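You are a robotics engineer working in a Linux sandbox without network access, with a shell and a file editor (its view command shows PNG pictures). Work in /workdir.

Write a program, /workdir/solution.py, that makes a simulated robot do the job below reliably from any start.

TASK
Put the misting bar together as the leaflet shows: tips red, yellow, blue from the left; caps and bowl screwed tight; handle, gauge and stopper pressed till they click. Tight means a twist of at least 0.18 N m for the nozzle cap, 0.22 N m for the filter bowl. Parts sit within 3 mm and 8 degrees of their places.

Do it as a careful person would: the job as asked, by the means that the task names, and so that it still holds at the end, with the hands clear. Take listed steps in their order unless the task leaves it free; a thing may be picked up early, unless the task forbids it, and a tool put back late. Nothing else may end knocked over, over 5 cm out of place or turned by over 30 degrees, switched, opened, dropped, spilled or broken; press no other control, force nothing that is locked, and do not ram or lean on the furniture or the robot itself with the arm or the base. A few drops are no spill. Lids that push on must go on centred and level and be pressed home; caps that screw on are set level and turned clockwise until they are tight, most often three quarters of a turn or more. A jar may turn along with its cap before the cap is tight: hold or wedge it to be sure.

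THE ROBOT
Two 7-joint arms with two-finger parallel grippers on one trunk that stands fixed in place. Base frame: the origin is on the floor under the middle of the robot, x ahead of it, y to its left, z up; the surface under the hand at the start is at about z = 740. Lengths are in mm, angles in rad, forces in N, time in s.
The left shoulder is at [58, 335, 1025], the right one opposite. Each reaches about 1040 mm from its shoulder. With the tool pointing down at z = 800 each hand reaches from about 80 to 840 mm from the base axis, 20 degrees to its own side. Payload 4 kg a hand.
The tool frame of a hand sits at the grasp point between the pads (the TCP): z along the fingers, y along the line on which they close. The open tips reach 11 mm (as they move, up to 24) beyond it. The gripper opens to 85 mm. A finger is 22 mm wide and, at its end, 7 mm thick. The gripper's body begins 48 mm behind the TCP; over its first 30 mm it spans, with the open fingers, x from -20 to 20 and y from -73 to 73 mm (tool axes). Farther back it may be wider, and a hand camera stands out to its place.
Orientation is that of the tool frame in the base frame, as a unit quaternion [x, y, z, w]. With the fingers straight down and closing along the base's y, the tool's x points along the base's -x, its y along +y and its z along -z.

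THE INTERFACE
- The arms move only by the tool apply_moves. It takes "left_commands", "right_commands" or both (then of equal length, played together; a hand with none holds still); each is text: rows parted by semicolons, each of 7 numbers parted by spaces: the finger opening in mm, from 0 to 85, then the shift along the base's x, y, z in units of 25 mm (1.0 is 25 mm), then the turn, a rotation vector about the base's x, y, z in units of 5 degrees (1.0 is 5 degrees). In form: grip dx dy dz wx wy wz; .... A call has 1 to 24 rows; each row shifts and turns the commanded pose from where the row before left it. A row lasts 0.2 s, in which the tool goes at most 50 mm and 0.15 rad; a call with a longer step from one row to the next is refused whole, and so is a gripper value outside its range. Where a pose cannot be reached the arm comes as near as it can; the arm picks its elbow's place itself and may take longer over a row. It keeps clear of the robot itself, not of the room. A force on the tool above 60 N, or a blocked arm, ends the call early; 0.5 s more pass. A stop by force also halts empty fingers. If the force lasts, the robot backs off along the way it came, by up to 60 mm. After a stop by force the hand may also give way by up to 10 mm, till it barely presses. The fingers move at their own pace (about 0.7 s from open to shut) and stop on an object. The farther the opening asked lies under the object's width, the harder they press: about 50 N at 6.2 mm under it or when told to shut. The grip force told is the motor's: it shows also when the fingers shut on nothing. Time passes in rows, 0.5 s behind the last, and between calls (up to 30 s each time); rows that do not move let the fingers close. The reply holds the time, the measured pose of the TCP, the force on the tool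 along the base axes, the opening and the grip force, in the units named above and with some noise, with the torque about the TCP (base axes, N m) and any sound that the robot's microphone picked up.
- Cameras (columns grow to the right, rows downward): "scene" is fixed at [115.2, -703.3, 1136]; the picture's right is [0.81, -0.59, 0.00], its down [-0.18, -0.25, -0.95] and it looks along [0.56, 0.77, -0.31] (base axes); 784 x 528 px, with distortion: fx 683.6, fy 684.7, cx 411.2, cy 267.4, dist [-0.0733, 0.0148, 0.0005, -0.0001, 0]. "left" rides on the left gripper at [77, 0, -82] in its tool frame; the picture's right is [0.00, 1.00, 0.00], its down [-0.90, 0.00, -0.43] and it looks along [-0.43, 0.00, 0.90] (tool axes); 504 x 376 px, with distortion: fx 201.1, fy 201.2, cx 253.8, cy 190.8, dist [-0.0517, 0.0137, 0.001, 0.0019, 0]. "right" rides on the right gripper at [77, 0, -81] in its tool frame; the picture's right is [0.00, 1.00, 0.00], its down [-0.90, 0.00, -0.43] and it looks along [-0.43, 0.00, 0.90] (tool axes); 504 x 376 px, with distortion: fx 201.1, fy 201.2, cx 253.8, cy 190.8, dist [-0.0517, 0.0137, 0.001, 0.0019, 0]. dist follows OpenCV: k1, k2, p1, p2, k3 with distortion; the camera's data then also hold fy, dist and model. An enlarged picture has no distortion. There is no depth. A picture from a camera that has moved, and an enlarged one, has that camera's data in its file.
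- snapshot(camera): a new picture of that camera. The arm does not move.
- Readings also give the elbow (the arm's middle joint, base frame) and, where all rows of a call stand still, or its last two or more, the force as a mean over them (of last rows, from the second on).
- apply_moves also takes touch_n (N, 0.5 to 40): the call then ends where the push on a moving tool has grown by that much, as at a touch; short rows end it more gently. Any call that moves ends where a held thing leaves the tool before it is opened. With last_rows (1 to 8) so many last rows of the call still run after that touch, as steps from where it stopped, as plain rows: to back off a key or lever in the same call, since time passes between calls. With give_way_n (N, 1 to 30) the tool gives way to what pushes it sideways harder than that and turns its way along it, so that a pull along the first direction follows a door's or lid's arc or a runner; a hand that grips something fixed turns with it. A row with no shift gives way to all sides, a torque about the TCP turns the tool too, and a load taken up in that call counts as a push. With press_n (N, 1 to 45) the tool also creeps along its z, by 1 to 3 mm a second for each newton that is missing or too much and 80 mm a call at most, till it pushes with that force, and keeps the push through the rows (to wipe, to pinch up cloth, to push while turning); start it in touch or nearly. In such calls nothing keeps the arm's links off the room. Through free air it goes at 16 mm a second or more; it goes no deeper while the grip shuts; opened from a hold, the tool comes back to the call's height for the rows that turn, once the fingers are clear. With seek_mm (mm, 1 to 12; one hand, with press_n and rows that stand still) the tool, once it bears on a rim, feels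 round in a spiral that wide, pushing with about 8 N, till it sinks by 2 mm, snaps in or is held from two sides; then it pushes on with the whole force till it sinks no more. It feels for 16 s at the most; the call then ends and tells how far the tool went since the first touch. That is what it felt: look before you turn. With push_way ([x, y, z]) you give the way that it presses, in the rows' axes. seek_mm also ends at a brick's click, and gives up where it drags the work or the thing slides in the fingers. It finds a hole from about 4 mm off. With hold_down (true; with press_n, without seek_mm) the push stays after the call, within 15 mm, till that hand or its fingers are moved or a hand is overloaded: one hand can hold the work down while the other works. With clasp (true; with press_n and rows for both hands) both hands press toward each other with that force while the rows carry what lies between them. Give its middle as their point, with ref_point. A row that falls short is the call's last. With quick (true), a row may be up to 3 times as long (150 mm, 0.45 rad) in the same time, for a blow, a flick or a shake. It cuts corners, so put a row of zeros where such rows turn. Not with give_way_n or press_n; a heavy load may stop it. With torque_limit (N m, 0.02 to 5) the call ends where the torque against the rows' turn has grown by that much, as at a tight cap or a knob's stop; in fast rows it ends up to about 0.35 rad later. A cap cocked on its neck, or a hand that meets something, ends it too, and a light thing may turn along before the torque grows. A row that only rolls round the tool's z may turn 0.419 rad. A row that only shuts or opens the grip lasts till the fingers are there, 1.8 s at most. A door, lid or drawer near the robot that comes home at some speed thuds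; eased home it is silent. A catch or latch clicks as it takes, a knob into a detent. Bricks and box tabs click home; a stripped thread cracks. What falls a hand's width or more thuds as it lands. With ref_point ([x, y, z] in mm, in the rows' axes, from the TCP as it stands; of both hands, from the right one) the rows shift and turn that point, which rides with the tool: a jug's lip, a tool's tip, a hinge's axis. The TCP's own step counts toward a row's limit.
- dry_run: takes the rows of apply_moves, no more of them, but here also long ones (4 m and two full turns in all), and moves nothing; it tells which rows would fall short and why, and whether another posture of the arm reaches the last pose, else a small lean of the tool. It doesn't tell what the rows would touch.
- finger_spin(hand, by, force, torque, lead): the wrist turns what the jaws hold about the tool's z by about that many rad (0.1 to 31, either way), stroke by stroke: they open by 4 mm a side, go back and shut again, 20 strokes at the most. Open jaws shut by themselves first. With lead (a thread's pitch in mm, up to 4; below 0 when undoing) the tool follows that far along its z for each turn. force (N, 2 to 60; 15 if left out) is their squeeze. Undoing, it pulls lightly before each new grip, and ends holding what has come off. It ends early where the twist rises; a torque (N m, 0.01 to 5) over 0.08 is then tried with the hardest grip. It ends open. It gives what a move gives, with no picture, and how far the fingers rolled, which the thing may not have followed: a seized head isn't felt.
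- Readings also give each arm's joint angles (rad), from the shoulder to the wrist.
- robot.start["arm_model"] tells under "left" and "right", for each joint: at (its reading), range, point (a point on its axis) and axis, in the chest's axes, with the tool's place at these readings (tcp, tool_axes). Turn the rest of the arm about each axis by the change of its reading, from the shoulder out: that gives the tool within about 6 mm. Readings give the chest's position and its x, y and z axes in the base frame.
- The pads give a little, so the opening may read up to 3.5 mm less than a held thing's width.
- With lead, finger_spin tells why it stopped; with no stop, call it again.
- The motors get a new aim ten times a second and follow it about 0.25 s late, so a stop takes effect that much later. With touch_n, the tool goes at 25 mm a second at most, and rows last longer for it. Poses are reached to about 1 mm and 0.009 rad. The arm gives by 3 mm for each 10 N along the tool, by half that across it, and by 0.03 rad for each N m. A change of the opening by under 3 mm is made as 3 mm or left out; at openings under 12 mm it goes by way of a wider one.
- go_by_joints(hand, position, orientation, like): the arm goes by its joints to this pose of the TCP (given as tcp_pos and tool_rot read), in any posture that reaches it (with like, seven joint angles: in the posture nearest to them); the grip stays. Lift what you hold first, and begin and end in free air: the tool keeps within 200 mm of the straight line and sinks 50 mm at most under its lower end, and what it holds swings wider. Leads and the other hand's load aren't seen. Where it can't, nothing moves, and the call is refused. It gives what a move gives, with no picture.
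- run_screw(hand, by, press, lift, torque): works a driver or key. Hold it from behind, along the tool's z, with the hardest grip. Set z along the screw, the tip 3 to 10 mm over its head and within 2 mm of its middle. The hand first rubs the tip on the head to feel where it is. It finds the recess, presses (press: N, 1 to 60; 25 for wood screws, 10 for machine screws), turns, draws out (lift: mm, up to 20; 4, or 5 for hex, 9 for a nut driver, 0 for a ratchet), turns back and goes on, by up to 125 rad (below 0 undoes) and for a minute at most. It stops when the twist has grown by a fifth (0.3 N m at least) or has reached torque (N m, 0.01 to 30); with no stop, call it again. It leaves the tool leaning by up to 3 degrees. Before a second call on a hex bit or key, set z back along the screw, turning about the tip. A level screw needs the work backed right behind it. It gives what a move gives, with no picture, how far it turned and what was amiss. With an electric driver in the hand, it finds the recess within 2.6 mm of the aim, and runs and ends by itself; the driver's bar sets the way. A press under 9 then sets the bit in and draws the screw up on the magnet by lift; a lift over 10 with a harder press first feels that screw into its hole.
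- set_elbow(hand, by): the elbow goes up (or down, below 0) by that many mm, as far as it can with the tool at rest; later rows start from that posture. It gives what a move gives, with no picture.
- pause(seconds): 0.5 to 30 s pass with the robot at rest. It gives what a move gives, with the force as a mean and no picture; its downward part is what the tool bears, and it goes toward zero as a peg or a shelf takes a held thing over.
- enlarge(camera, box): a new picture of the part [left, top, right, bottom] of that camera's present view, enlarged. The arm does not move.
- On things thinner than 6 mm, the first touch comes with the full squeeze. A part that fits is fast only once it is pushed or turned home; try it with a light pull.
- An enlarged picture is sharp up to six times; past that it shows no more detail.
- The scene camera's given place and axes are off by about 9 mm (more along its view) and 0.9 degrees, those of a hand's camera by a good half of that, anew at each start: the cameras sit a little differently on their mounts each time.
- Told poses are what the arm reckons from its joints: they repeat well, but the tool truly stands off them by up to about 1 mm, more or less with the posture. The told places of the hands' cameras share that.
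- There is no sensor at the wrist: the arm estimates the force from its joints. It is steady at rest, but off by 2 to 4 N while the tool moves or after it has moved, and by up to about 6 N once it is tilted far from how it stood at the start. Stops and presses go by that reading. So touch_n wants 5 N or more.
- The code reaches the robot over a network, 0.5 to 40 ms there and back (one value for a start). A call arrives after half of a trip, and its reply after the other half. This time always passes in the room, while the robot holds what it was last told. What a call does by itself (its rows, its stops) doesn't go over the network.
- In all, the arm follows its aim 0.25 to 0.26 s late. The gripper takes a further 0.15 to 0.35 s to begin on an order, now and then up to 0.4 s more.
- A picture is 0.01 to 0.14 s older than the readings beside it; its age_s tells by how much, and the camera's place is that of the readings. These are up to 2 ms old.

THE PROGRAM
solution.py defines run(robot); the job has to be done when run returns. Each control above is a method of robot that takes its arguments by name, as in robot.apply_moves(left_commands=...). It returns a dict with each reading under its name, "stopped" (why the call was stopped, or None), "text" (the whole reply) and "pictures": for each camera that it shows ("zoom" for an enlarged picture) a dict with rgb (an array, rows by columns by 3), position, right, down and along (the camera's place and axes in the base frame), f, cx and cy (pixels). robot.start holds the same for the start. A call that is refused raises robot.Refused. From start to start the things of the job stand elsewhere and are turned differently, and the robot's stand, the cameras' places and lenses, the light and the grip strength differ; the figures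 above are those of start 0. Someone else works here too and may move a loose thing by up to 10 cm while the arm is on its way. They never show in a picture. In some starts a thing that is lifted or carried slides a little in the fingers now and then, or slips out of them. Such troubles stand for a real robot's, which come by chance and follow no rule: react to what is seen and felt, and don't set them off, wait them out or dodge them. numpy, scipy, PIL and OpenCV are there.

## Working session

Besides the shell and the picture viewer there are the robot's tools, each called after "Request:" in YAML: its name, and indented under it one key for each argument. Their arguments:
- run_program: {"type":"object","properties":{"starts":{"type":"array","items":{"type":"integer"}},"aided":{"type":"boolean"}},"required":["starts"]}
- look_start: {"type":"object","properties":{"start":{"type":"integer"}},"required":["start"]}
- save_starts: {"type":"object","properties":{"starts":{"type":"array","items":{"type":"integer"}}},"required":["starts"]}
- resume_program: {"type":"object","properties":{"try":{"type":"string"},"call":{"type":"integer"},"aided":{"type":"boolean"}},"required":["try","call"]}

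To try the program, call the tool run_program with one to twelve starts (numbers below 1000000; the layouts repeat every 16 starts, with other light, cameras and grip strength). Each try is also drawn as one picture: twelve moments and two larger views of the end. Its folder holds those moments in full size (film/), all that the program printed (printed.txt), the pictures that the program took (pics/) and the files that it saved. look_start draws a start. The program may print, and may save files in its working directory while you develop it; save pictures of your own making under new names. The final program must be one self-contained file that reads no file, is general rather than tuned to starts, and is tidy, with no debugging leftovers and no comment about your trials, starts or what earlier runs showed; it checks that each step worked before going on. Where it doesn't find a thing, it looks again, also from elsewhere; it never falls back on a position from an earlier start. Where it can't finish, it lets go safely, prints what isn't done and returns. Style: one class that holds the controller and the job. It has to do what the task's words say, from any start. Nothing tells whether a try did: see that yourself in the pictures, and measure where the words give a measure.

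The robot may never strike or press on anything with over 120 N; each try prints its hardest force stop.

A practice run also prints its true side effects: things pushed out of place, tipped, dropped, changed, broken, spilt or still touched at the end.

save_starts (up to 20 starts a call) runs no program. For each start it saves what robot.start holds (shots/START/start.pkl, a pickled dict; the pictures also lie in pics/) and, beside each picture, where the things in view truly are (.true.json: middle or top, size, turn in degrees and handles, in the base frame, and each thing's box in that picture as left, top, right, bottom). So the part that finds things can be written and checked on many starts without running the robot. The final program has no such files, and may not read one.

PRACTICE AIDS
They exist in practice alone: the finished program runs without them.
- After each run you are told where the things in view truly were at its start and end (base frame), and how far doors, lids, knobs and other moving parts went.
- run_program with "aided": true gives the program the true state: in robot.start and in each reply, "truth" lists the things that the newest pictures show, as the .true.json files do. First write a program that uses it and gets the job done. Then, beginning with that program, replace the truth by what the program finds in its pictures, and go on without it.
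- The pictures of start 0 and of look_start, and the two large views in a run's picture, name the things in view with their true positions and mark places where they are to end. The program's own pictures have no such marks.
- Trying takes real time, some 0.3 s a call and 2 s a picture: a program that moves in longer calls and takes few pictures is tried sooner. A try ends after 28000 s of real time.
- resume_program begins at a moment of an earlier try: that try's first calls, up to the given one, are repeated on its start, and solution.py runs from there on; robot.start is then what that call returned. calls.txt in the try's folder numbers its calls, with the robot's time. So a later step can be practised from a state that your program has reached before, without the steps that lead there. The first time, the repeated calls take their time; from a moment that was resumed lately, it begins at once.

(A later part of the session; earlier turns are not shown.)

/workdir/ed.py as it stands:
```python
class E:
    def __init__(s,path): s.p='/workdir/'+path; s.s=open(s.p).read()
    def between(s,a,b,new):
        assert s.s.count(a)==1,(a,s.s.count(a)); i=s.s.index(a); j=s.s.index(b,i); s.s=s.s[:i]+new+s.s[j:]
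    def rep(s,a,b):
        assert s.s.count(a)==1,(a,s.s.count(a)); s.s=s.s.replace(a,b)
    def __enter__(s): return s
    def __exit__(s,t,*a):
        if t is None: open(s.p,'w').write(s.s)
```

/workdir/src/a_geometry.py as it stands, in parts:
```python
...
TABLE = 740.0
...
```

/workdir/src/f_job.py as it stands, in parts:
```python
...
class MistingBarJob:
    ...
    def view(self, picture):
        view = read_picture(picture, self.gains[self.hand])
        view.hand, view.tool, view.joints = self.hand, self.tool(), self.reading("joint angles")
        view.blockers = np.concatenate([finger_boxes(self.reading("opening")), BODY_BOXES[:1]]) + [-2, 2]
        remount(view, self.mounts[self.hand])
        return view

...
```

```bash
cd /workdir && cat src/c_vision.py
```

```text
# ---------------------------------------------------------------- pictures

SIGHT_STEPS = np.geomspace(4, 260, 20)[:, None]


def project(view, points):
    local = (points - view.eye) @ view.axes
    return view.centre + view.f * local[..., :2] / np.maximum(local[..., 2:], 1.0)


def pixels_per_mm(view, point):
    return view.f / max((point - view.eye) @ view.axes[:, 2], 1.0)


def in_frame(view, pixels):
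    x, y = pixels[..., 0], pixels[..., 1]
    return (x > 3) & (y > 3) & (x < view.soft.shape[1] - 4) & (y < view.soft.shape[0] - 4)


def lookup(image, pixels, *layer):
    index = (pixels + 0.5).astype(np.int32)
    return image[(index[..., 1].clip(0, image.shape[0] - 1), index[..., 0].clip(0, image.shape[1] - 1), *layer)]


def visible(view, points, heights=None):
    """Whether the points are in the picture, clear of the gripper and of what the height map holds."""
    shown = in_frame(view, project(view, points))
    points, tool = points[shown], view.tool
    clear = ~blocked((view.eye - tool.t) @ tool.R, (points - tool.t) @ tool.R, view.blockers)
    if heights is not None:
        path = points[:, None] + unit(view.eye - points)[:, None] * SIGHT_STEPS
        clear &= (path[..., 2] > heights[cells(path)] - 1).all(1)
    shown[shown] = clear
    return shown


def edge_normals(view, points, directions):
    return unit((project(view, points + 0.1 * directions) - project(view, points))[..., ::-1] * [1, -1])


def edge_maps(view):
    """For eight directions, how clearly an edge runs across that direction (0 to 255), at about a pixel a mm."""
    if view.edges is None:
        small = cv2.resize(view.soft, None, fx=view.shrink, fy=view.shrink, interpolation=cv2.INTER_AREA)
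        gx, gy = (cv2.Sobel(small, cv2.CV_32F, *order, scale=1 / 1600) for order in ((1, 0), (0, 1)))
        xx, xy, yy = (gx * gx).sum(2), (gx * gy).sum(2), (gy * gy).sum(2)
        power = [np.sqrt(np.abs(np.cos(a) ** 2 * xx + np.sin(2 * a) * xy + np.sin(a) ** 2 * yy))
                 for a in np.arange(8) * np.pi / 8]
        clear = [cv2.GaussianBlur(np.clip(power[k] - power[k - 4], 0, 6), (0, 0), 0.8) for k in range(8)]
        view.edges = (np.stack(clear, -1) * 42).astype(np.uint8)
    return view.edges


def nearest_edges(view, pixels, normals, reach):
    """Offset along each normal to the most likely edge within reach, and that edge's strength."""
    offsets = np.arange(-round(reach) - 2, round(reach) + 3.0)
    profile = 0
    for side in (-1.5, 0, 1.5):
        grid = (pixels + side * normals[:, ::-1] * [1, -1])[:, None] + normals[:, None] * offsets[:, None]
        profile = profile + cv2.remap(view.soft, grid.astype(np.float32), None, cv2.INTER_LINEAR,
                                      borderMode=cv2.BORDER_REPLICATE) / 600
    slope = np.linalg.norm(profile[:, 2:] - profile[:, :-2], axis=2) / 2
    before, here, after = slope[:, :-2], slope[:, 1:-1], slope[:, 2:]
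    merit = ((here >= before) & (here > after) & (here > 1.5)) * np.sqrt(np.minimum(here, 40))
    merit = merit * np.exp(-(offsets[2:-2] / (0.8 * reach)) ** 2)
    best = np.arange(len(pixels)), merit.argmax(1)
    a, b, c = before[best], here[best], after[best]
    found = merit[best] > 0
    return found * (offsets[2:-2][best[1]] + 0.5 * (a - c) / np.minimum(a - 2 * b + c, -1e-6)), found * b


def colour_map(view, colour):
    """How well each pixel shows a colour, from 0 to 255."""
    if colour not in view.colours:
        hue, saturation, value, shade = cv2.split(view.tones)
        level = np.arange(256, dtype=np.float32)
        match = np.clip((level - 45) / 45, 0, 1)[saturation]
        match *= np.clip((level - 8) / 12, 0, 1)[cv2.multiply(saturation, value, scale=1 / 255)]
        if colour == "dark":
            match = np.clip((205 - level) / 70, 0, 1)[shade] * (1 - match)
        elif colour == "pale":
            match = np.clip((level - 50) / 60, 0, 1)[shade] * (1 - match)
        elif colour == "green line":
            ratio = view.soft[..., 1].astype(np.float32) / view.soft[..., 0]
            lines = cv2.morphologyEx(ratio, cv2.MORPH_TOPHAT, np.ones((int(7 / view.shrink) | 1,) * 2, np.uint8))
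            match = np.clip((lines - 0.02) / 0.06, 0, 1)
        else:
            match *= np.exp(-(wrapped(level * 360 / 256 - HUES[colour][0]) / HUES[colour][1]) ** 4)[hue]
        view.colours[colour] = (255 * match).astype(np.uint8)
    return view.colours[colour]


def agreement(view, thing, shifts, heights=None, sharp=False):
    """How well the picture shows the thing at each shift of its place, and how much of it is in sight.

    Edges count where the outline says they are; a colour must fill the thing and end at its silhouette.
    """
    centre = shifts.mean(0)
    shape, eye = facing(thing, view.eye - centre)
    rows = outline(shape, eye, 400 if sharp else 70)
    samples = [rows[:, :3]] + ([showing_tint(shape, eye), halo(shape, thinned(rows, 60), eye)] if shape.colour else [])
    points = placed(thing, np.concatenate(samples))
    role = np.repeat(np.arange(len(samples)), [len(sample) for sample in samples])
    shown = visible(view, points + centre, heights)
    edge = shown & (role == 0)
    if edge.sum() < 8:
        return np.zeros(len(shifts)), 0.0

    def pixels(chosen):
        return project(view, points[chosen] + shifts[:, None])

    normals = edge_normals(view, points[edge] + centre, rows[edge[:len(rows)], 3:6] @ thing.R.T)
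    if sharp:
        slack = max(1.2, 0.5 * pixels_per_mm(view, thing.t))
        offset, strength = nearest_edges(view, pixels(edge)[0], normals, 2 * slack)
        score = np.mean(np.minimum(strength / 5, 1) * np.exp(-(offset / slack) ** 2), keepdims=True)
    else:
        direction = np.round(heading(normals) / 22.5).astype(int) % 8
        where = pixels(edge)
        score = (lookup(edge_maps(view), (where + 0.5) * view.shrink - 0.5, direction) * in_frame(view, where))
        score = score.mean(1) / 255
    if shape.colour:
        filled, spilt = (lookup(colour_map(view, shape.colour), pixels(chosen)).sum(1) / (255 * max(chosen.sum(), 1))
                         for chosen in (shown & (role == 1), shown & (role == 2)))
        score = 0.6 * score + 0.4 * (score * filled if shape.colour == "pale" else filled * (1 - spilt))
    return score, edge.sum() / len(rows)


def refine(thing, views, doubt, reaches, heights=None):
    """Moves a thing so that its outline falls on the edges of the views; returns it with its score.

    doubt is the covariance of its shift and turn. Each view may disagree with the others by its own slack,
    and by 1 % in apparent size.
    """
    shape, size = thing.shape, 6 + 3 * len(views)
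    prior = np.zeros((size, size))
    prior[:6, :6] = np.linalg.inv(doubt)
    for k, view in enumerate(views):
        way = middle(thing) - view.eye
        ray = np.outer(unit(way), unit(way))
        prior[6 + 3 * k:9 + 3 * k, 6 + 3 * k:9 + 3 * k] = (np.eye(3) - ray) / view.slack ** 2 + ray / (way @ way * 1e-4)
    state = np.zeros(size)

    def moved():
        R = turn(state[3:6]) @ thing.R
        return Record(**{**vars(thing), "R": R, "t": middle(thing) + state[:3] - R @ shape.middle})

    for reach in reaches:
        now, matches = moved(), []
        for k, view in enumerate(views):
            own = slice(6 + 3 * k, 9 + 3 * k)
            rows = outline(*facing(now, view.eye - state[own]), 400)
            rows = rows[visible(view, placed(now, rows[:, :3]) + state[own], heights)]
            if len(rows) >= 8:
                points = placed(now, rows[:, :3]) + state[own]
                pixels, normals = project(view, points), edge_normals(view, points, rows[:, 3:6] @ now.R.T)
                span = max(2.0, reach * pixels_per_mm(view, now.t))
                offset, strength = nearest_edges(view, pixels, normals, span)
                slopes = np.stack([((project(view, points + e) - pixels) * normals).sum(1) * 100
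                                   for e in np.eye(3) / 100], 1)
                jacobian = np.zeros((len(rows), size))
                jacobian[:, :3] = jacobian[:, own] = slopes
                jacobian[:, 3:6] = np.cross(points - middle(now), slopes)
                matches.append((jacobian, offset, np.minimum(strength / 12, 1) / 3, 0 * offset + 0.35 * span))
        if not matches:
            break
        jacobian, offset, trust, scale = (np.concatenate(column) for column in zip(*matches))
        step = np.zeros(size)
        for _ in range(4):
            weighted = jacobian.T * (trust / (1 + ((offset - jacobian @ step) / scale) ** 2))
            step = np.linalg.solve(weighted @ jacobian + prior, weighted @ offset - prior @ state)
        state += step
    result = moved()
    result.offsets = state[6:].reshape(-1, 3)
    marks = [agreement(view, result, offset[None], heights, sharp=True) for view, offset in zip(views, result.offsets)]
    weights = np.array([shown ** 2 for _, shown in marks])
    result.evidence = weights.sum()
    result.score = weights @ [score[0] for score, _ in marks] / max(weights.sum(), 0.1)
    return result


def spread(shift, swing):
    """Covariance of a pose from its standard deviations in mm and degrees."""
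    return np.diag(np.r_[np.ones(3) * shift, np.radians(np.ones(3) * swing)] ** 2)


def make(name, shape, R, t):
    return Record(name=name, shape=shape, R=R, t=np.array(t, float), score=0.0, leaning=False)


def read_picture(picture, gains):
    """A view without lens distortion, with the images that the searches work on."""
    rgb, f, centre = picture["rgb"], picture["f"], np.array([picture["cx"], picture["cy"]])
    if "dist" in picture:
        lens = np.array([[f, 0, centre[0]], [0, picture.get("fy", f), centre[1]], [0, 0, 1]])
        rgb = cv2.undistort(rgb, lens, np.array(picture["dist"], float), None,
                            np.array([[f, 0, centre[0]], [0, f, centre[1]], [0, 0, 1]]))
    u, _, vt = np.linalg.svd(np.stack([picture["right"], picture["down"], picture["along"]], 1))
    eye = np.array(picture["position"], float)
    soft = cv2.GaussianBlur(4000 * np.sqrt(rgb.astype(np.float32) + 10), (0, 0), 0.9).astype(np.uint16)
    hsv = cv2.cvtColor((cv2.GaussianBlur(rgb, (0, 0), 0.8) * gains).astype(np.uint8), cv2.COLOR_RGB2HSV_FULL)
    scale = f / max(eye[2] - TABLE, 100)
    width = int(np.clip(70 * scale, 15, 250)) | 1
    ground = cv2.morphologyEx(hsv[..., 2], cv2.MORPH_CLOSE, np.ones((width, width), np.uint8))
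    shade = (255.0 * hsv[..., 2] / np.maximum(ground, 1)).astype(np.uint8)
    return Record(f=f, centre=centre, told_eye=eye, told_axes=u @ vt, eye=eye, axes=u @ vt, soft=soft,
                  tones=np.dstack([hsv, shade]), shrink=min(1.0, 1.3 / scale), edges=None, colours={}, slack=1.0)


def remount(view, mount):
    """Corrects a view's place and axes by the camera's true seat on its mount."""
    view.eye, view.axes = view.told_eye + view.told_axes @ mount[:3], view.told_axes @ turn(mount[3:])


def white_balance(rgb):
    """Gains that turn the steel table grey."""
    pixels = rgb[:rgb.shape[0] * 3 // 5].reshape(-1, 3).astype(float)
    pixels = pixels[(pixels.max(1) < 235) & (pixels.min(1) > 50)]
    cast = np.median(pixels / pixels.sum(1)[:, None], 0)
    return (cast.min() / cast).astype(np.float32)
```

```bash
cd /workdir && cat src/d_search.py
```

```text
# ---------------------------------------------------------------- finding things

PLAN_X, PLAN_Y = np.arange(200.0, 1130, 3), np.arange(-720.0, 800, 3)
LEANS = (20, 40, 60, 120, 145)
LIKELY = 0.55


def plan_maps(views, colours, level, heights=None):
    """For each colour, how strongly the views show it over each cell of the table, at the heights in level."""
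    grid = np.c_[lattice(PLAN_X, PLAN_Y), np.broadcast_to(level, len(PLAN_X) * len(PLAN_Y))]
    total, count = np.zeros((len(colours), len(grid)), np.float32), np.zeros(len(grid), np.float32)
    for view in views:
        shown = visible(view, grid, heights)
        pixels = project(view, grid[shown])
        count[shown] += 1
        for layer, colour in zip(total, colours):
            layer[shown] += lookup(colour_map(view, colour), pixels) / 255
    return dict(zip(colours, (total / np.maximum(count, 1)).reshape(-1, len(PLAN_X), len(PLAN_Y))))


def peaks(plan, size):
    """Places of the patches of about that size in a map, strongest first, leaving out long and broad areas."""
    plan = np.minimum(*(cv2.morphologyEx(plan, cv2.MORPH_TOPHAT, np.ones(line, np.uint8))
                        for line in ((1, 25), (25, 1))))
    plan = cv2.GaussianBlur(plan, (0, 0), size / 9) - cv2.GaussianBlur(plan, (0, 0), size / 3)
    rows, columns = np.nonzero((plan == grown(plan, 5)) & (plan > 0.025))
    best = np.argsort(-plan[rows, columns])
    return np.c_[PLAN_X[rows[best]], PLAN_Y[columns[best]]]


def flat_shifts(reach, gap):
    side = np.arange(-round(reach / gap), round(reach / gap) + 1) * gap
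    return lattice(side, side, [0.0])


def best_views(views, thing, count, heights=None):
    """The views that show the thing best, from different directions."""
    points, centre = placed(thing, thing.shape.few[:40]), middle(thing)
    merits = np.array([visible(view, points, heights).mean() ** 2 * np.sqrt(pixels_per_mm(view, centre))
                       for view in views])
    ways, chosen = np.array([view.eye - centre for view in views]), []
    while len(chosen) < count and merits.max() > 0.1:
        chosen.append(views[merits.argmax()])
        merits = merits * (angle(ways, ways[merits.argmax()]) > 5)
    return chosen


def sweep(things, views, shifts, heights=None):
    """Each of these guesses at its best shift, best first."""
    side, results = round(len(shifts) ** 0.5), []
    for thing in things:
        marks = [agreement(view, thing, shifts, heights) for view in views]
        weights = np.array([shown ** 2 for _, shown in marks])
        exact = np.array([score for score, _ in marks], np.float32)
        loose = np.array([cv2.dilate(score.reshape(side, side), np.ones((3, 3))).ravel() for score in exact])
        total = weights @ (exact + loose) / (2 * max(weights.sum(), 0.3))
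        results.append(make(thing.name, thing.shape, thing.R, thing.t + shifts[total.argmax()]))
        results[-1].score = total.max()
    return sorted(results, key=lambda thing: -thing.score)


def station(bar, name):
    along, shape = STATIONS[name]
    return make(name, shape, bar.R, placed(bar, np.array([0, along, 0])))


def bar_pieces(bar):
    lying = bar.R @ turn([-np.pi / 2, 0, 0])
    return ([station(bar, name) for name in STATIONS] + [make("board", BOARD, bar.R, bar.t)]
            + [make("pipe", pipe, lying, bar.t + PIPE_HEIGHT * UP) for pipe in PIPES]
            + [make("valve", VALVE_BODY, bar.R, station(bar, "valve").t)])


def find_bar(views):
    """The bar, known by its two blue fittings on a dark pipe; None if the views don't show it."""
    spots = peaks(plan_maps(views, ["blue"], TABLE + 64)["blue"], 16)[:12]
    dark = plan_maps(views, ["dark"], TABLE + 38)["dark"]
    strips = lattice([0.0, -32, 32], np.arange(0.0, 440, 5), [0.0])
    best, best_score = None, 0.3
    for drain in spots:
        for gauge in spots[np.abs(np.linalg.norm(spots - drain, axis=1) - STATIONS["gauge"][0]) < 18]:
            bar = Record(R=yawed(heading(gauge - drain) - 90), t=np.r_[drain, TABLE])
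            pipe, *sides = lookup(dark, (placed(bar, strips)[:, 1::-1] - [PLAN_Y[0], PLAN_X[0]]) / 3).reshape(3, -1)
            score = np.mean(pipe - np.mean(sides, 0))
            if score > best_score:
                best, best_score = bar, score
    return best


def port_marks(views, bar, names, reach):
    """Where the views show the tops of these stations, as (view, point in the bar's frame, pixel)."""
    marks = []
    for view in views:
        for name in names:
            guess = station(bar, name)
            if visible(view, placed(guess, guess.shape.few[:40])).all():
                found = refine(sweep([guess], [view], flat_shifts(reach, 1))[0], [view], spread([2, 2, 0.01], 0.01),
                               (1.5, 1, 0.7))
                top = np.array([0, 0, PORT_HEIGHT])
                if found.score > 0.45:
                    marks.append((view, top + [0, STATIONS[name][0], 0],
                                  project(view, placed(found, top) + found.offsets[0])))
    return marks


def calibrate(marks, bar):
    """The bar's pose and the seat of each camera on its mount that explain the marks best."""
    eyes, axes = (np.array([getattr(view, key) for view, _, _ in marks]) for key in ("told_eye", "told_axes"))
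    hands = np.array([HANDS.index(view.hand) for view, _, _ in marks])
    points = np.array([point for _, point, _ in marks])
    rays = np.array([(pixel - view.centre) / view.f for view, _, pixel in marks])
    # The bar's shift and turn; then for each hand its camera's shift and turn, and the error of its told place.
    scales = np.r_[50, 50, 10, np.tile([4, 4, 4, 0.012, 0.012, 0.012, 0.7, 0.7, 0.7], 2)]

    def unpack(x):
        x = x * scales
        return Record(R=yawed(x[2]) @ bar.R, t=bar.t + [x[0], x[1], 0]), x[3:].reshape(2, 9)

    def misfits(x):
        pose, own = unpack(x)
        own = own[hands]
        local = np.einsum("ni,nij->nj", placed(pose, points) - eyes - own[:, 6:], axes) - own[:, :3]
        local = np.einsum("ni,nij->nj", local, turn(own[:, 3:6]))
        error = (local[:, :2] - rays * local[:, 2:]) / (local[:, 2:] / 400)
        return np.r_[(error / (1 + (error ** 2).sum(1, keepdims=True) / 4) ** 0.3).ravel(), x]

    pose, own = unpack(least_squares(misfits, np.zeros(len(scales))).x)
    return pose, dict(zip(HANDS, own[:, :6]))


def find_behind(overviews, views, bar, name, heights):
    """A tray or the leaflet; they stand behind the bar and roughly in line with it."""
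    shape, lean, depths = SURROUNDINGS[name]
    found = []
    for spot in placed(bar, lattice(steps(*depths, 52), steps(-120, 600, 52), [0.0])):
        yaws = np.arange(-12, 13, 2) if lean else np.arange(-30, 31, 4)
        guesses = [make(name, shape, bar.R @ yawed(yaw) @ tilted(lean), spot) for yaw in yaws]
        chosen = best_views(overviews, guesses[len(yaws) // 2], 2)
        if chosen:
            found += sweep(guesses, chosen, flat_shifts(24, 4), heights)[:2]
    found = sorted(found, key=lambda thing: -thing.score)[:5]
    return max((refine(thing, best_views(views, thing, 4), spread([5, 5, 0.3], [0.1, 0.1, 2]), (7, 5, 3, 2, 2), heights)
                for thing in found), key=lambda thing: thing.score, default=None)


def height_map(bar, surroundings):
    things = bar_pieces(bar) + surroundings
    things += [make("stand", LEAFLET_STAND, thing.R @ tilted(-SURROUNDINGS["leaflet"][1]), thing.t)
               for thing in surroundings if thing.name == "leaflet"]
    return stamp(np.full(MAP_SIZE, TABLE, np.float32), things)


def resting(name, R, spot, level):
    """A part turned by R with its middle over a spot and its lowest point at a level."""
    shape = KINDS[name].shape
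    return make(name, shape, R, np.r_[spot[:2] - (R @ shape.middle)[:2], level - (shape.skin @ R[2]).min()])


def levels_near(heights, spot):
    """The heights of the flat tops around a spot; a tray also holds things in its holes."""
    patch = heights[cells(spot[:2] + lattice(*[np.arange(-14, 15.0)] * 2))].round()
    levels, counts = np.unique(patch, return_counts=True)
    levels = list(levels[(counts > 45) & (levels < TABLE + 35)])
    return levels + [TABLE + 18] * (TABLE + 23 in levels)


def read_dial(gauge, views, spin):
    """Turns a gauge by up to spin so that its x axis points up the dial, and weighs the print into its score."""
    flat = lattice(*[np.arange(-13, 13.1, 0.65)] * 2)
    flat = np.c_[flat, np.full(len(flat), 42.0)][np.linalg.norm(flat, axis=1) < 13]
    turns = yawed(sorted(np.arange(-spin, spin, 2.5), key=abs))
    local = flat @ turns
    radius, bearing = np.linalg.norm(flat[:, :2], axis=1), heading(local)
    arc = np.hypot(radius - 10.35, np.maximum(np.abs(bearing + 8) - 38, 0) / 5.5) - 1
    needle = radius * np.sin(np.radians(np.minimum(np.abs(wrapped(bearing - 135)), 90))) - 0.2
    ink = np.clip(0.5 - np.minimum(np.minimum(arc, needle), radius - 2) / 2, 0, 1)
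    matches = []
    for view, offset in zip(views, gauge.offsets):
        points = placed(gauge, flat) + offset
        if angle(gauge.R[:, 2], view.eye - points[0]) < 65 and visible(view, points[::20]).mean() > 0.85:
            grey = lookup(view.soft, project(view, points)).sum(1, float)
            matches.append(unit(ink - ink.mean(1, keepdims=True)) @ unit(grey.mean() - grey))
    match = np.mean(matches, 0) if matches else np.array([gauge.score - 0.1])
    gauge.R = gauge.R @ turns[match.argmax()]
    gauge.score = min(0.45 * gauge.score + 0.62 * match.max(), 1)


def fit_part(guess, views, heights, doubt, reaches=(2.5, 1.8, 1.2, 1, 1), spin=180):
    part = refine(guess, views, doubt, reaches, heights)
    if part.name == "gauge":
        read_dial(part, views, spin)
    return part


def identify(name, spot, views, heights, tilts):
    """The pose in which a part of this kind near a spot explains the views best, or None.

    At one of its rests a part keeps its tilt and stays on its support; at other tilts it leans freely.
    """
    model, levels = KINDS[name], levels_near(heights, spot)
    views = best_views(views, resting(name, np.eye(3), spot, max(levels, default=TABLE)), 3, heights)
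    if not (levels and views and tilts):
        return None
    free = tilts[0] not in model.rests
    turns = [yawed(yaw) @ tilted(tilt) for tilt in tilts
             for yaw in range(0, 1 if model.round and tilt % 180 == 0 else 360, 30 if free else 15)]
    guesses = [resting(name, R, spot, level) for R in turns for level in (levels[:1] if free else levels)]
    shifts = flat_shifts(12 + 15 * (model.shape.span > 60), 1.5)
    if len(guesses) > 6:
        guesses, shifts = sweep(guesses, views[:1], shifts, heights)[:6 + 8 * free], flat_shifts(4.5, 1.5)
    guesses = [guess for guess in sweep(guesses, views, shifts, heights)[:3 + 3 * free] if guess.score > 0.35]
    doubt = spread([3, 3, 2], 12) if free else spread([3, 3, 0.7], [1, 1, 8])
    part = max((fit_part(guess, views, heights, doubt) for guess in guesses if guess.score > guesses[0].score - 0.1),
               key=lambda part: part.score, default=None)
    if part:
        part.score *= min(0.7 + 0.2 * part.evidence, 1) - 0.03 * free
        part.leaning = free
    return part


def recognise(part, views, heights):
    """A part as close views show it: near the pose it was thought to have, unless another one fits clearly better."""
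    doubt = spread([2.5, 2.5, 1.2], 8) if part.leaning else spread([3, 3, 0.5], [0.7, 0.7, 8])
    same = fit_part(sweep([part], views, flat_shifts(6, 1.5), heights)[0], views, heights, doubt)
    same.leaning = part.leaning
    groups = [(tilt,) for tilt in KINDS[part.name].rests] + ([LEANS] if part.leaning or same.score < 0.68 else [])
    rivals = filter(None, (identify(part.name, middle(part), views, heights, tilts) for tilts in groups))
    return max((rival for rival in rivals if rival.score > max(same.score + 0.04, 0.62)),
               key=lambda rival: rival.score, default=same)


def find_held(load, views):
    """The pose of a part in the fingers, where it may have slid or swung; all is in the tool's frame."""
    pads = (tip_reach(load.width) - 7) * UP
    swung = [make(load.name, load.shape, R @ load.R, pads + R @ (load.t - pads))
             for R in tilted(np.r_[0, np.linspace(-55, 55, 12)])]
    guesses = swung[:1] + sweep(swung, views, flat_shifts(9, 1)[:, [0, 2, 1]])[:5]
    options = [fit_part(guess, views, None, spread([1.5, 1.2, 2], [1.5, 8, 3]), (3, 2.5, 1.8, 1.2, 1, 1), spin=5)
               for guess in guesses]
    return max(options, key=lambda option: option.score + 0.1 * (option is options[0]))


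def find_perched(seat, views, heights):
    """The pose of a part that sits in, or askew on, its place."""
    leans = [np.zeros(3)] + [np.radians(tilt) * yawed(way)[:, 0] for tilt in (15, 35) for way in range(0, 360, 45)]
    guesses = [make(seat.name, seat.shape, turn(lean) @ seat.R, seat.t + lift * UP)
               for lift in (0, 4, 8, 13, 18) for lean in leans]
    guesses = [seat] + sweep(guesses, views, flat_shifts(7.5, 1.5), heights)[:4]
    part = max((fit_part(guess, views, heights, spread(3, 12), (3.5, 2.5, 1.8, 1.2, 1, 1)) for guess in guesses),
               key=lambda part: part.score)
    part.leaning = True
    return part


def is_seated(part, seat):
    symmetry = KINDS[part.name].symmetry
    spin = (heading(part.R[:, 0] @ seat.R) + symmetry / 2) % symmetry - symmetry / 2
    *aside, above = middle(part) - middle(seat)
    return (np.hypot(*aside) < 3 and -9 < above < 4.3 and angle(part.R[:, 2], UP) < 7
            and (abs(spin) < 6.5 or symmetry < 90))


def overlapping(a, b):
    core = placed(a, 0.8 * a.shape.few + 0.2 * a.shape.middle)
    if "ring" in (a.name, b.name):  # it may lie round another part
        return inside(b.shape, (core - b.t) @ b.R).mean() > 0.3
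    return inside(b.shape, (core - b.t) @ b.R).mean() > 0.05 or np.linalg.norm(middle(a) - middle(b)) < 12


def find_parts(views, known, heights):
    """The parts that the views show besides the known ones: first those at their usual rest, then the others."""
    parts, found = list(known), []

    def wanted(name):
        return KINDS[name].count - sum(part.name == name for part in parts)

    names = [name for name in KINDS if wanted(name) > 0]
    support = heights[cells(lattice(PLAN_X, PLAN_Y))]
    open_ground = grown(support.reshape(len(PLAN_X), -1), 1) < TABLE + 37
    colours = {KINDS[name].shape.colour for name in names} - {"pale"} | {"brass"}
    plans = plan_maps(views, sorted(colours), np.minimum(support + 12, TABLE + 38), heights)
    if "gauge" in names:
        high = plan_maps(views, ["green line", "brass"], support + 40, heights)
        plans["pale"] = 2 * high["green line"] + (plans["brass"] + high["brass"]) / 2
    for stage, needed in enumerate((0.68, 0.68, 0.68, LIKELY)):
        spare = (6, 3, 2, 0)[stage] * (5 if sum(map(wanted, names)) < 3 else 1)
        for name in names:
            model = KINDS[name]
            tilts = (model.rests[:1], model.rests[1:], LEANS, ())[stage]
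            if wanted(name) > 0:
                spots = peaks(plans[model.shape.colour] * open_ground, 25 if model.shape.colour == "dark" else 15)
                spots = [spot for spot in spots
                         if all(np.linalg.norm(spot - middle(part)[:2]) > part.shape.span / 2.5 for part in parts)]
                count = 30 if tilts == (0,) and model.round else wanted(name) + spare
                found += filter(None, (identify(name, spot, views, heights, tilts) for spot in spots[:count]))
        for part in sorted(found, key=lambda part: -part.score):
            if part.score > needed and wanted(part.name) > 0 and not any(overlapping(part, other) for other in parts):
                parts.append(part)
    return parts[len(known):]
```

```bash
cd /workdir && sed -n 60,260p src/a_geometry.py; cat src/b_models.py
```

```text
def compose(a, b):
    return pose(a.R @ b.R, (a.R @ b.t[..., None])[..., 0] + a.t)


def inverse(a):
    return pose(a.R.T, -a.t @ a.R)


def shifted(a, shift):
    return Record(**{**vars(a), "t": a.t + shift})


def apart(a, b):
    """How far two poses differ, with a degree counting as 2 mm."""
    return np.linalg.norm(a.t - b.t) + 2 * np.degrees(np.linalg.norm(twist(a.R @ b.R.T)))


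def steps(low, high, gap):
    """Middles of equal pieces, each at most gap long, from low to high."""
    count = max(1, int(np.ceil(abs(high - low) / gap)))
    return low + (np.arange(count) + 0.5) * (high - low) / count


def lattice(*axes):
    return np.stack(np.meshgrid(*axes, indexing="ij"), -1).reshape(-1, len(axes))


def box_skin(box, gap):
    """Points on the faces, edges and corners of a box given as three (low, high) pairs."""
    axes = [np.linspace(low, high, int(np.ceil((high - low) / gap)) + 1) for low, high in box]
    return np.concatenate([lattice(*axes[:k], box[k], *axes[k + 1:]) for k in range(3)])


def solid(profile=(), blocks=(), gap=1.0, colour=None, tinted=(-1, 300)):
    """A shape made of a turned body and of boxes, with its colour over the range of heights tinted.

    The profile lists (radius, height) from the foot outward, up and back in; a third entry marks a corner
    that shows no edge. A crease row holds a point, the edge's direction there and the outward direction.
    """
    corners = np.array([corner[:2] for corner in profile], float).reshape(-1, 2)
    runs = np.roll(corners, -1, 0) - corners
    normals = unit(runs[:, ::-1] * [1, -1])
    boxes = np.array(blocks, float).reshape(-1, 3, 2)
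    creases, skin, section = [], [], None

    def circle(r, z, spacing):
        a = steps(0, 2 * np.pi, spacing / max(r, 1))
        return np.c_[r * np.cos(a), r * np.sin(a), z + 0 * a], np.c_[np.cos(a), np.sin(a), 0 * a]

    for k, corner in enumerate(corners):
        if corner[0] > 0 and len(profile[k]) == 2:
            points, out = circle(*corner, gap)
            lean = unit(normals[k] + normals[k - 1])
            creases.append(np.c_[points, np.cross(UP, out), lean[0] * out + lean[1] * UP])
        for s in np.r_[0, steps(0, 1, 0.7 / np.linalg.norm(runs[k]))]:
            skin.append(circle(*(corner + s * runs[k]), 0.7)[0])
    if len(corners):
        pixels = np.round((corners - [0, corners[:, 1].min() - 1]) * 10).astype(np.int32)
        section = cv2.fillPoly(np.zeros(pixels.max(0)[::-1] + 3, np.uint8), [pixels], 1) > 0
    for box in boxes:
        skin.append(box_skin(box, 0.7))
        for k in range(3):
            points = lattice(*box[:k], steps(box[k, 0] + 0.5, box[k, 1] - 0.5, gap), *box[k + 1:])
            out = unit(np.sign(points - box.mean(1)) * (np.arange(3) != k))
            creases.append(np.c_[points, 0 * points + np.eye(3)[k], out])
    skin = np.concatenate(skin).astype(np.float32)
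    bounds = np.c_[skin.min(0), skin.max(0)].astype(float)
    few = skin[np.random.default_rng(0).choice(len(skin), 800)].astype(float)
    tint = few[(few[:, 2] > tinted[0]) & (few[:, 2] < tinted[1])][:50]
    return Record(corners=corners, runs=runs, normals=normals, section=section, boxes=boxes, gap=gap, skin=skin,
                  creases=np.concatenate(creases), bounds=bounds, middle=bounds.mean(1), few=few, colour=colour,
                  tinted=tinted, tint=tint - unit(tint * [1, 1, 0]), span=np.linalg.norm(np.ptp(bounds, axis=1)),
                  underside=None)


def inside(shape, points):
    hit = np.zeros(points.shape[:-1], bool)
    for box in shape.boxes:
        hit |= ((points > box[:, 0]) & (points < box[:, 1])).all(-1)
    if shape.section is not None:
        row = ((points[..., 2] - shape.corners[:, 1].min() + 1) * 10 + 0.5).astype(int)
        column = (np.hypot(points[..., 0], points[..., 1]) * 10 + 0.5).astype(int)
        hit |= shape.section[row.clip(0, len(shape.section) - 1), column.clip(0, shape.section.shape[1] - 1)]
    return hit


def facing(thing, eye):
    """The shape that a thing shows to an eye, and the eye's place in the thing's frame."""
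    eye = (eye - thing.t) @ thing.R
    return eye[2] < 0 and thing.shape.underside or thing.shape, eye


def outline(shape, eye, count):
    """Up to count rows of the shape's creases and rims that show from the eye, in the shape's own frame."""
    rows = [shape.creases]
    distance, bearing = np.hypot(eye[0], eye[1]) + 1e-6, np.arctan2(eye[1], eye[0])
    for corner, run, normal in zip(shape.corners, shape.runs, shape.normals):
        length = np.linalg.norm(run)
        if normal[0] < 0.05 or length < 1.5:
            continue
        cosine = (corner[0] - normal[1] / normal[0] * (eye[2] - corner[1])) / distance
        if abs(cosine) < 1:
            along = corner + steps(0, 1, shape.gap / length)[:, None] * run
            for a in (bearing - np.arccos(cosine), bearing + np.arccos(cosine)):
                plane = np.array([[np.cos(a), np.sin(a), 0], UP])
                rows.append(np.c_[along @ plane, np.tile(np.r_[run @ plane / length, normal @ plane], (len(along), 1))])
    rows = thinned(np.concatenate(rows), 2 * count)
    start = rows[:, :3] + 0.25 * rows[:, 6:]
    march = shape.span * np.linspace(0.1, 1, 24)[:, None] ** 2
    return thinned(rows[~inside(shape, start[:, None] + unit(eye - start)[:, None] * march).any(1)], count)


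def halo(shape, rows, eye):
    """Points just outside the shape's silhouette as seen from the eye."""
    sight = unit(eye - rows[:, :3])
    points = rows[:, :3] + 2.2 * unit(rows[:, 6:] - sight * (rows[:, 6:] * sight).sum(1)[:, None])
    march = shape.span * np.linspace(-0.8, 0.8, 33)[:, None]
    return points[~inside(shape, points[:, None] + sight[:, None] * march).any(1)]


def showing_tint(shape, eye):
    """Points of the shape's colour that its uncoloured parts don't hide from the eye."""
    lines = shape.tint[:, None] + unit(eye - shape.tint)[:, None] * np.arange(2, min(shape.span, 80), 1.5)[:, None]
    plain = (lines[..., 2] < shape.tinted[0] - 2) | (lines[..., 2] > shape.tinted[1] + 2)
    return shape.tint[~(inside(shape, lines) & plain).any(1)]


def thinned(rows, count):
    return rows[np.linspace(0, len(rows) - 1, min(count, len(rows))).astype(int)]


def placed(thing, points):
    return points @ thing.R.T + thing.t


def middle(thing):
    return placed(thing, thing.shape.middle)


def cells(points):
    index = (points[..., :2] - MAP_ORIGIN + 0.5).astype(np.int32)
    return index[..., 0].clip(0, MAP_SIZE[0] - 1), index[..., 1].clip(0, MAP_SIZE[1] - 1)


def stamp(heights, things):
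    """Raises a height map, in place, to the tops of these things."""
    for thing in things:
        points = placed(thing, thing.shape.skin)
        np.maximum.at(heights, cells(points), points[:, 2].astype(np.float32))
    return heights


def grown(heights, radius):
    return cv2.dilate(heights, cv2.getStructuringElement(cv2.MORPH_ELLIPSE, (2 * radius + 1,) * 2))


# ---------------------------------------------------------------- the gripper

def tip_reach(opening):
    """How far the finger tips stand beyond the TCP."""
    return np.sqrt(57.5 ** 2 - (opening / 2 - 5.5) ** 2) - 33


def finger_boxes(opening):
    """Pad, finger back, knuckle and outer link of both fingers, in the tool frame."""
    y, z = opening / 2, tip_reach(opening)
    one = np.array([[(-11, 11), (y, y + 7), (z - 38, z)],
                    [(-7.5, 7.5), (y + 7, y + 14), (z - 38, z - 5)],
                    [(-19, 19), (np.clip(10, y - 6, y), y + 30), (-56, z - 37)],
                    [(-14, 14), (y + 30, y / 2 + 52), (-56, z - 50)]])
    other = one.copy()
    other[:, 1] = -one[:, 1, ::-1]
    return np.concatenate([one, other])


BODY_BOXES = np.array([[(-20, 20), (-68, 68), (-100, -56)], [(-62, 40), (-42, 42), (-150, -76)],
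                       [(40, 106), (-25, 25), (-125, -70)], [(-47, 82), (-47, 47), (-190, -146)],
                       [(-50, 50), (-50, 50), (-355, -190)]], float)
BODY_POINTS = np.concatenate([box_skin(box, 14) for box in BODY_BOXES])


def finger_points(opening, closed=None):
    """Points on the fingers, and on the pads as they stand when closed further."""
    points = [box_skin(box, 3.7 if k % 4 < 2 else 7) for k, box in enumerate(finger_boxes(opening))]
    return np.concatenate(points + [box_skin(box, 3.7) for box in (finger_boxes(closed)[::4] if closed else ())])


def blocked(eye, points, boxes):
    """Whether the line from the eye to each point passes through one of the boxes."""
    enter, leave = 0.0, 1.0
    for k in range(3):
        first, second = (boxes[:, k].T - eye[k])[..., None] / (points[:, k] - eye[k] + 1e-9)
        enter, leave = np.maximum(enter, np.minimum(first, second)), np.minimum(leave, np.maximum(first, second))
    return (enter < leave).any(0)


# ---------------------------------------------------------------- the things of the job

def kind(shape, grips=(), rests=(0, 180, 90), count=1, seat=0.0, mouth=0.0, symmetry=15):
    """A kind of part.

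    A grip is (width, from height, to height) and, on a part that isn't round, the bearing of the hand; rests
    are the tilts it can lie at; seat is the height of its foot over the table when it is set in, and mouth
    that at which the foot meets its place; it fits there alike at turns that lie its symmetry apart.
    """
    return Record(shape=shape, grips=grips, rests=rests, count=count, seat=seat, mouth=mouth, symmetry=symmetry,
                  round=shape.section is not None)


def spray_tip(colour):
    shape = solid([(0, 0), (2, 0), (2.9, 3.4), (2.9, 6.3, 0), (8.9, 6.3), (8.9, 9.2), (6.6, 9.2, 0), (6.6, 21.5),
                   (4, 24), (0, 24)], colour=colour, tinted=(6, 23))
    return kind(shape, [(13.1, 9.2, 21.5), (17.7, 6.3, 9.2)], (0, 180, 102), seat=70, mouth=76)


KINDS = {
    "strainer": kind(solid([(0, 0), (3.4, 0), (4.9, 2.2), (4.9, 18.6, 0), (8.55, 18.6), (8.55, 27.1), (7.75, 27.9),
                            (4.7, 27.9), (3.9, 27.1), (3.9, 18.6, 0), (0, 18.6)], colour="brass", tinted=(19, 28)),
                     [(17.0, 18.6, 27.6)], (0, 180, 78), count=3, seat=48, mouth=66),
    "red tip": spray_tip("red"),
    "yellow tip": spray_tip("yellow"),
    "blue tip": spray_tip("blue"),
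    "green tip": spray_tip("green"),
    "cap": kind(solid([(11.5, 0), (16.15, 0), (16.15, 24), (15.2, 24.8), (7.7, 24.8), (6.9, 24), (6.9, 20, 0),
                       (11.5, 20, 0)], gap=1.5, colour="dark"),
                [(32.5, 1, 24)], count=3, seat=64, mouth=94),
    "ring": kind(solid([(19.35, 1), (20.35, 0), (23.3, 0), (24.3, 1), (24.3, 3), (23.3, 4), (20.35, 4), (19.35, 3)],
                       gap=3, colour="red", tinted=(3.9, 5)), rests=(0,), seat=56, mouth=68.5),
    "cartridge": kind(solid([(6.5, 0), (13.5, 0), (13.5, 2.6), (13.5, 55.4), (13.5, 58), (6.5, 58), (6.5, 55.4),
                             (6.5, 2.6)], gap=1.8, colour="dark", tinted=(55.5, 59)),
                      [(26.7, 20, 57.5)], (0, 90), seat=68, mouth=85.5),
    "bowl": kind(solid([(21.3, 0), (24.8, 0), (24.8, 16), (23.3, 16, 0), (23.3, 69.4), (21.7, 73.3), (0, 76),
                        (0, 69.4, 0), (21.3, 69.4, 0)], gap=2.5, colour="blue", tinted=(0.5, 15)),
                 [(46.6, 28, 68)], (91, 0, 180), seat=66, mouth=126),
    "handle": kind(solid(blocks=[[(-7.8, 7.8), (-9.8, 9.8), (0, 15.3)], [(-3.7, 3.7), (9.8, 25.6), (3.5, 19)],
                                 [(-3.7, 3.7), (-25.6, -9.8), (3.5, 19)]], gap=1.3, colour="red", tinted=(2, 17)),
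                   [(15.7, 0, 15.3, 90), (51.2, 3.5, 19, 0)], seat=55, mouth=63.5, symmetry=180),
    "stopper": kind(solid([(0, 0), (2.3, 0), (3.9, 2.7), (3.9, 16, 0), (7.35, 16), (7.35, 30.4), (5.8, 32), (0, 32)],
                          colour="orange", tinted=(2, 31)),
                    [(14.8, 16, 30.5)], (90, 180, 0), seat=49, mouth=64.3),
    "gauge": kind(solid([(0, 0), (3.2, 0), (4.65, 2.8), (4.65, 24.8, 0), (21, 24.8), (21, 42), (18.9, 42), (0, 42)],
                        gap=1.8, colour="pale", tinted=(25, 43)),
                  [(41.2, 25, 42)], (0, 180, 57, 90), seat=49, mouth=64.3, symmetry=360),
}
# From behind, the gauge's case hardly stands out from the table, but its stem does.
KINDS["gauge"].shape.underside = solid([(0, 0), (3.2, 0), (4.65, 2.8, 0), (4.65, 18.5, 0), (6.5, 18.5, 0), (6.5, 24.8),
                                        (19, 24.8), (20.6, 26.6, 0), (20.6, 42), (0, 42)], colour="brass",
                                       tinted=(0, 24))

# Hue and half width of each colour, in degrees.
HUES = {"red": (2, 16), "orange": (23, 12), "brass": (41, 15), "yellow": (50, 14), "green": (125, 45),
        "blue": (218, 28)}


def port(radius, flat, bore, top, wall, colour=None):
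    """The top of a tube that stands on the bar."""
    return solid([(bore, top - wall, 0), (radius, top - wall, 0), (radius, top - 1), (radius - 1, top), (flat, top),
                  (bore, top - 1)], colour=colour, tinted=(top - 1, top + 1))


def rod(radius, start, end):
    return solid([(0, start), (radius, start), (radius, end), (0, end)], gap=50)


# The bar's frame: the origin on the table under the drain, y along the bar toward the filter.
NOZZLE = port(11, 7, 6, 66, 9)
STATIONS = {
    "drain": (0.0, port(8.45, 5.1, 4.1, 64.3, 2.5, "blue")),
    "nozzle 3": (60.0, NOZZLE),
    "nozzle 2": (135.5, NOZZLE),
    "nozzle 1": (211.0, NOZZLE),
    "gauge": (284.0, port(8.45, 6.15, 5.1, 64.3, 2.5, "blue")),
    "valve": (351.0, solid(blocks=[[(-4.45, 4.45), (-2.74, 2.74), (53.5, 60.2)],
                                   [(-2.84, 2.84), (-1.21, 1.21), (60.2, 63.5)]], gap=0.6)),
    "filter": (426.0, solid([(0, 20), (24.9, 20, 0), (24.9, 55.7), (19.2, 55.7, 0), (19.2, 66.5), (17.7, 68),
                             (5.8, 68, 0), (5.8, 82), (3.7, 85.5), (0, 85.5)], gap=1.5)),
}
PORT_HEIGHT, PIPE_HEIGHT = 64.0, 30.5
PIPES = [rod(12, -16, 426), rod(9, 426, 490)] + [rod(14, s - 16, s + 16) for s in (0, 60, 135.5, 211, 284)]
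VALVE_BODY = solid([(0, 20), (16, 20), (16, 47), (11, 53.5), (0, 53.5)], gap=50)
BOARD = solid(blocks=[[(-40, 40), (-23, 487), (0, 12)]] + [[(-16, 16), (s - 6, s + 6), (12, 36)]
                                                            for s in (30, 173.3, 317.5)], gap=50)
WHITE_TRAY = solid(blocks=[[(-50.3, 50.3), (-110.2, 110.2), (0, 23)]], gap=4, colour="pale")
BLUE_TRAY = solid([(0, 23), (20.5, 23, 0), (20.5, 34, 0), (17.3, 34, 0), (17.3, 36, 0), (0, 36)],
                  [[(-35, 35), (-173, 37), (0, 23)]], gap=4, colour="blue")
LEAFLET = solid(blocks=[[(0, 0.5), (-210.5, 210.5), (0, 299)]], gap=8, colour="pale")
LEAFLET_STAND = solid(blocks=[[(140, 250), (-210, 210), (263, 264)]], gap=99)
# Shape, lean and range of distances behind the bar.
SURROUNDINGS = {"white tray": (WHITE_TRAY, 0, (70, 220)), "blue tray": (BLUE_TRAY, 0, (60, 210)),
                "leaflet": (LEAFLET, 28, (200, 390))}
```

```bash
cd /workdir && python3 - <<'E'
from ed import E
with E('src/c_vision.py') as e:
    e.rep('''    local = (points - view.eye) @ view.axes
    return view.centre + view.f * local[..., :2] / np.maximum(local[..., 2:], 1.0)
''','''    local = view.axes.T @ np.reshape(points, (-1, 3)).T - (view.eye @ view.axes)[:, None]
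    pixels = view.centre[:, None] + local[:2] * (view.f / np.maximum(local[2], 1.0))
    return pixels.T.reshape(np.shape(points)[:-1] + (2,))
''')
    e.rep('''        clear = [cv2.GaussianBlur(np.clip(power[k] - power[k - 4], 0, 6), (0, 0), 0.8) for k in range(8)]
        view.edges = (np.stack(clear, -1) * 42).astype(np.uint8)
''','''        clear = (cv2.GaussianBlur(np.clip(power[k] - power[k - 4], 0, 6), (0, 0), 0.8) for k in range(8))
        view.edges = np.dstack([(42 * layer).astype(np.uint8) for layer in clear])
''')
    e.rep('''        hue, saturation, value, shade = cv2.split(view.tones)
''','''        rgb = cv2.transform(np.square(view.soft / np.float32(4000)) - 10, np.diag(view.gains))
        hue, saturation, value = cv2.split(cv2.cvtColor(rgb.astype(np.uint8), cv2.COLOR_RGB2HSV_FULL))
''')
    e.rep("[shade] * (1 - match)\n        elif colour == \"pale\"","[view.shade] * (1 - match)\n        elif colour == \"pale\"")
    e.rep("60, 0, 1)[shade]","60, 0, 1)[view.shade]")
    e.between("    hsv = cv2.cvtColor((cv2.Gauss","def remount",'''    value = (cv2.GaussianBlur(rgb, (0, 0), 0.8) * gains).max(2).astype(np.uint8)
    scale = f / max(eye[2] - TABLE, 100)
    width = int(np.clip(70 * scale, 15, 250)) | 1
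    ground = cv2.morphologyEx(value, cv2.MORPH_CLOSE, np.ones((width, width), np.uint8))
    shade = (255.0 * value / np.maximum(ground, 1)).astype(np.uint8)
    return Record(f=f, centre=centre, told_eye=eye, told_axes=u @ vt, eye=eye, axes=u @ vt, soft=soft, gains=gains,
                  shade=shade, shrink=min(1.0, 1.3 / scale), edges=None, colours={}, slack=1.0)


''')
E
grep -n "def between" -A8 ed.py; grep -n "tones" src/* dev/*; sed -n 190,215p src/c_vision.py
```

```text
3:    def between(s,a,b,new):
4-        assert s.s.count(a)==1,(a,s.s.count(a)); i=s.s.index(a); j=s.s.index(b,i); s.s=s.s[:i]+new+s.s[j:]
5-    def rep(s,a,b):
6-        assert s.s.count(a)==1,(a,s.s.count(a)); s.s=s.s.replace(a,b)
7-    def __enter__(s): return s
8-    def __exit__(s,t,*a):
9-        if t is None: open(s.p,'w').write(s.s)
dev/core.py:365:def colour_match(tones, colour):
dev/core.py:367:    hue, saturation, value, shade = np.moveaxis(tones.astype(np.float32), -1, 0)
dev/core.py:410:            colour_match(lookup(view.tones, project(view, seen(local)[0] + shifts[:, None])), model.colour)
dev/core.py:495:                  tones=np.dstack([hsv, shade]), edges=None, slack=1.0)
dev/wrap.py:46:                  first={h: Record(**{k: x for k, x in vars(v).items() if k not in ('soft', 'tones')}) for h, v in self.first_views.items()})
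    return Record(name=name, shape=shape, R=R, t=np.array(t, float), score=0.0, leaning=False)


def read_picture(picture, gains):
    """A view without lens distortion, with the images that the searches work on."""
    rgb, f, centre = picture["rgb"], picture["f"], np.array([picture["cx"], picture["cy"]])
    if "dist" in picture:
        lens = np.array([[f, 0, centre[0]], [0, picture.get("fy", f), centre[1]], [0, 0, 1]])
        rgb = cv2.undistort(rgb, lens, np.array(picture["dist"], float), None,
                            np.array([[f, 0, centre[0]], [0, f, centre[1]], [0, 0, 1]]))
    u, _, vt = np.linalg.svd(np.stack([picture["right"], picture["down"], picture["along"]], 1))
    eye = np.array(picture["position"], float)
    soft = cv2.GaussianBlur(4000 * np.sqrt(rgb.astype(np.float32) + 10), (0, 0), 0.9).astype(np.uint16)
    value = (cv2.GaussianBlur(rgb, (0, 0), 0.8) * gains).max(2).astype(np.uint8)
    scale = f / max(eye[2] - TABLE, 100)
    width = int(np.clip(70 * scale, 15, 250)) | 1
    ground = cv2.morphologyEx(value, cv2.MORPH_CLOSE, np.ones((width, width), np.uint8))
    shade = (255.0 * value / np.maximum(ground, 1)).astype(np.uint8)
    return Record(f=f, centre=centre, told_eye=eye, told_axes=u @ vt, eye=eye, axes=u @ vt, soft=soft, gains=gains,
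                  shade=shade, shrink=min(1.0, 1.3 / scale), edges=None, colours={}, slack=1.0)


def remount(view, mount):
    """Corrects a view's place and axes by the camera's true seat on its mount."""
    view.eye, view.axes = view.told_eye + view.told_axes @ mount[:3], view.told_axes @ turn(mount[3:])
```

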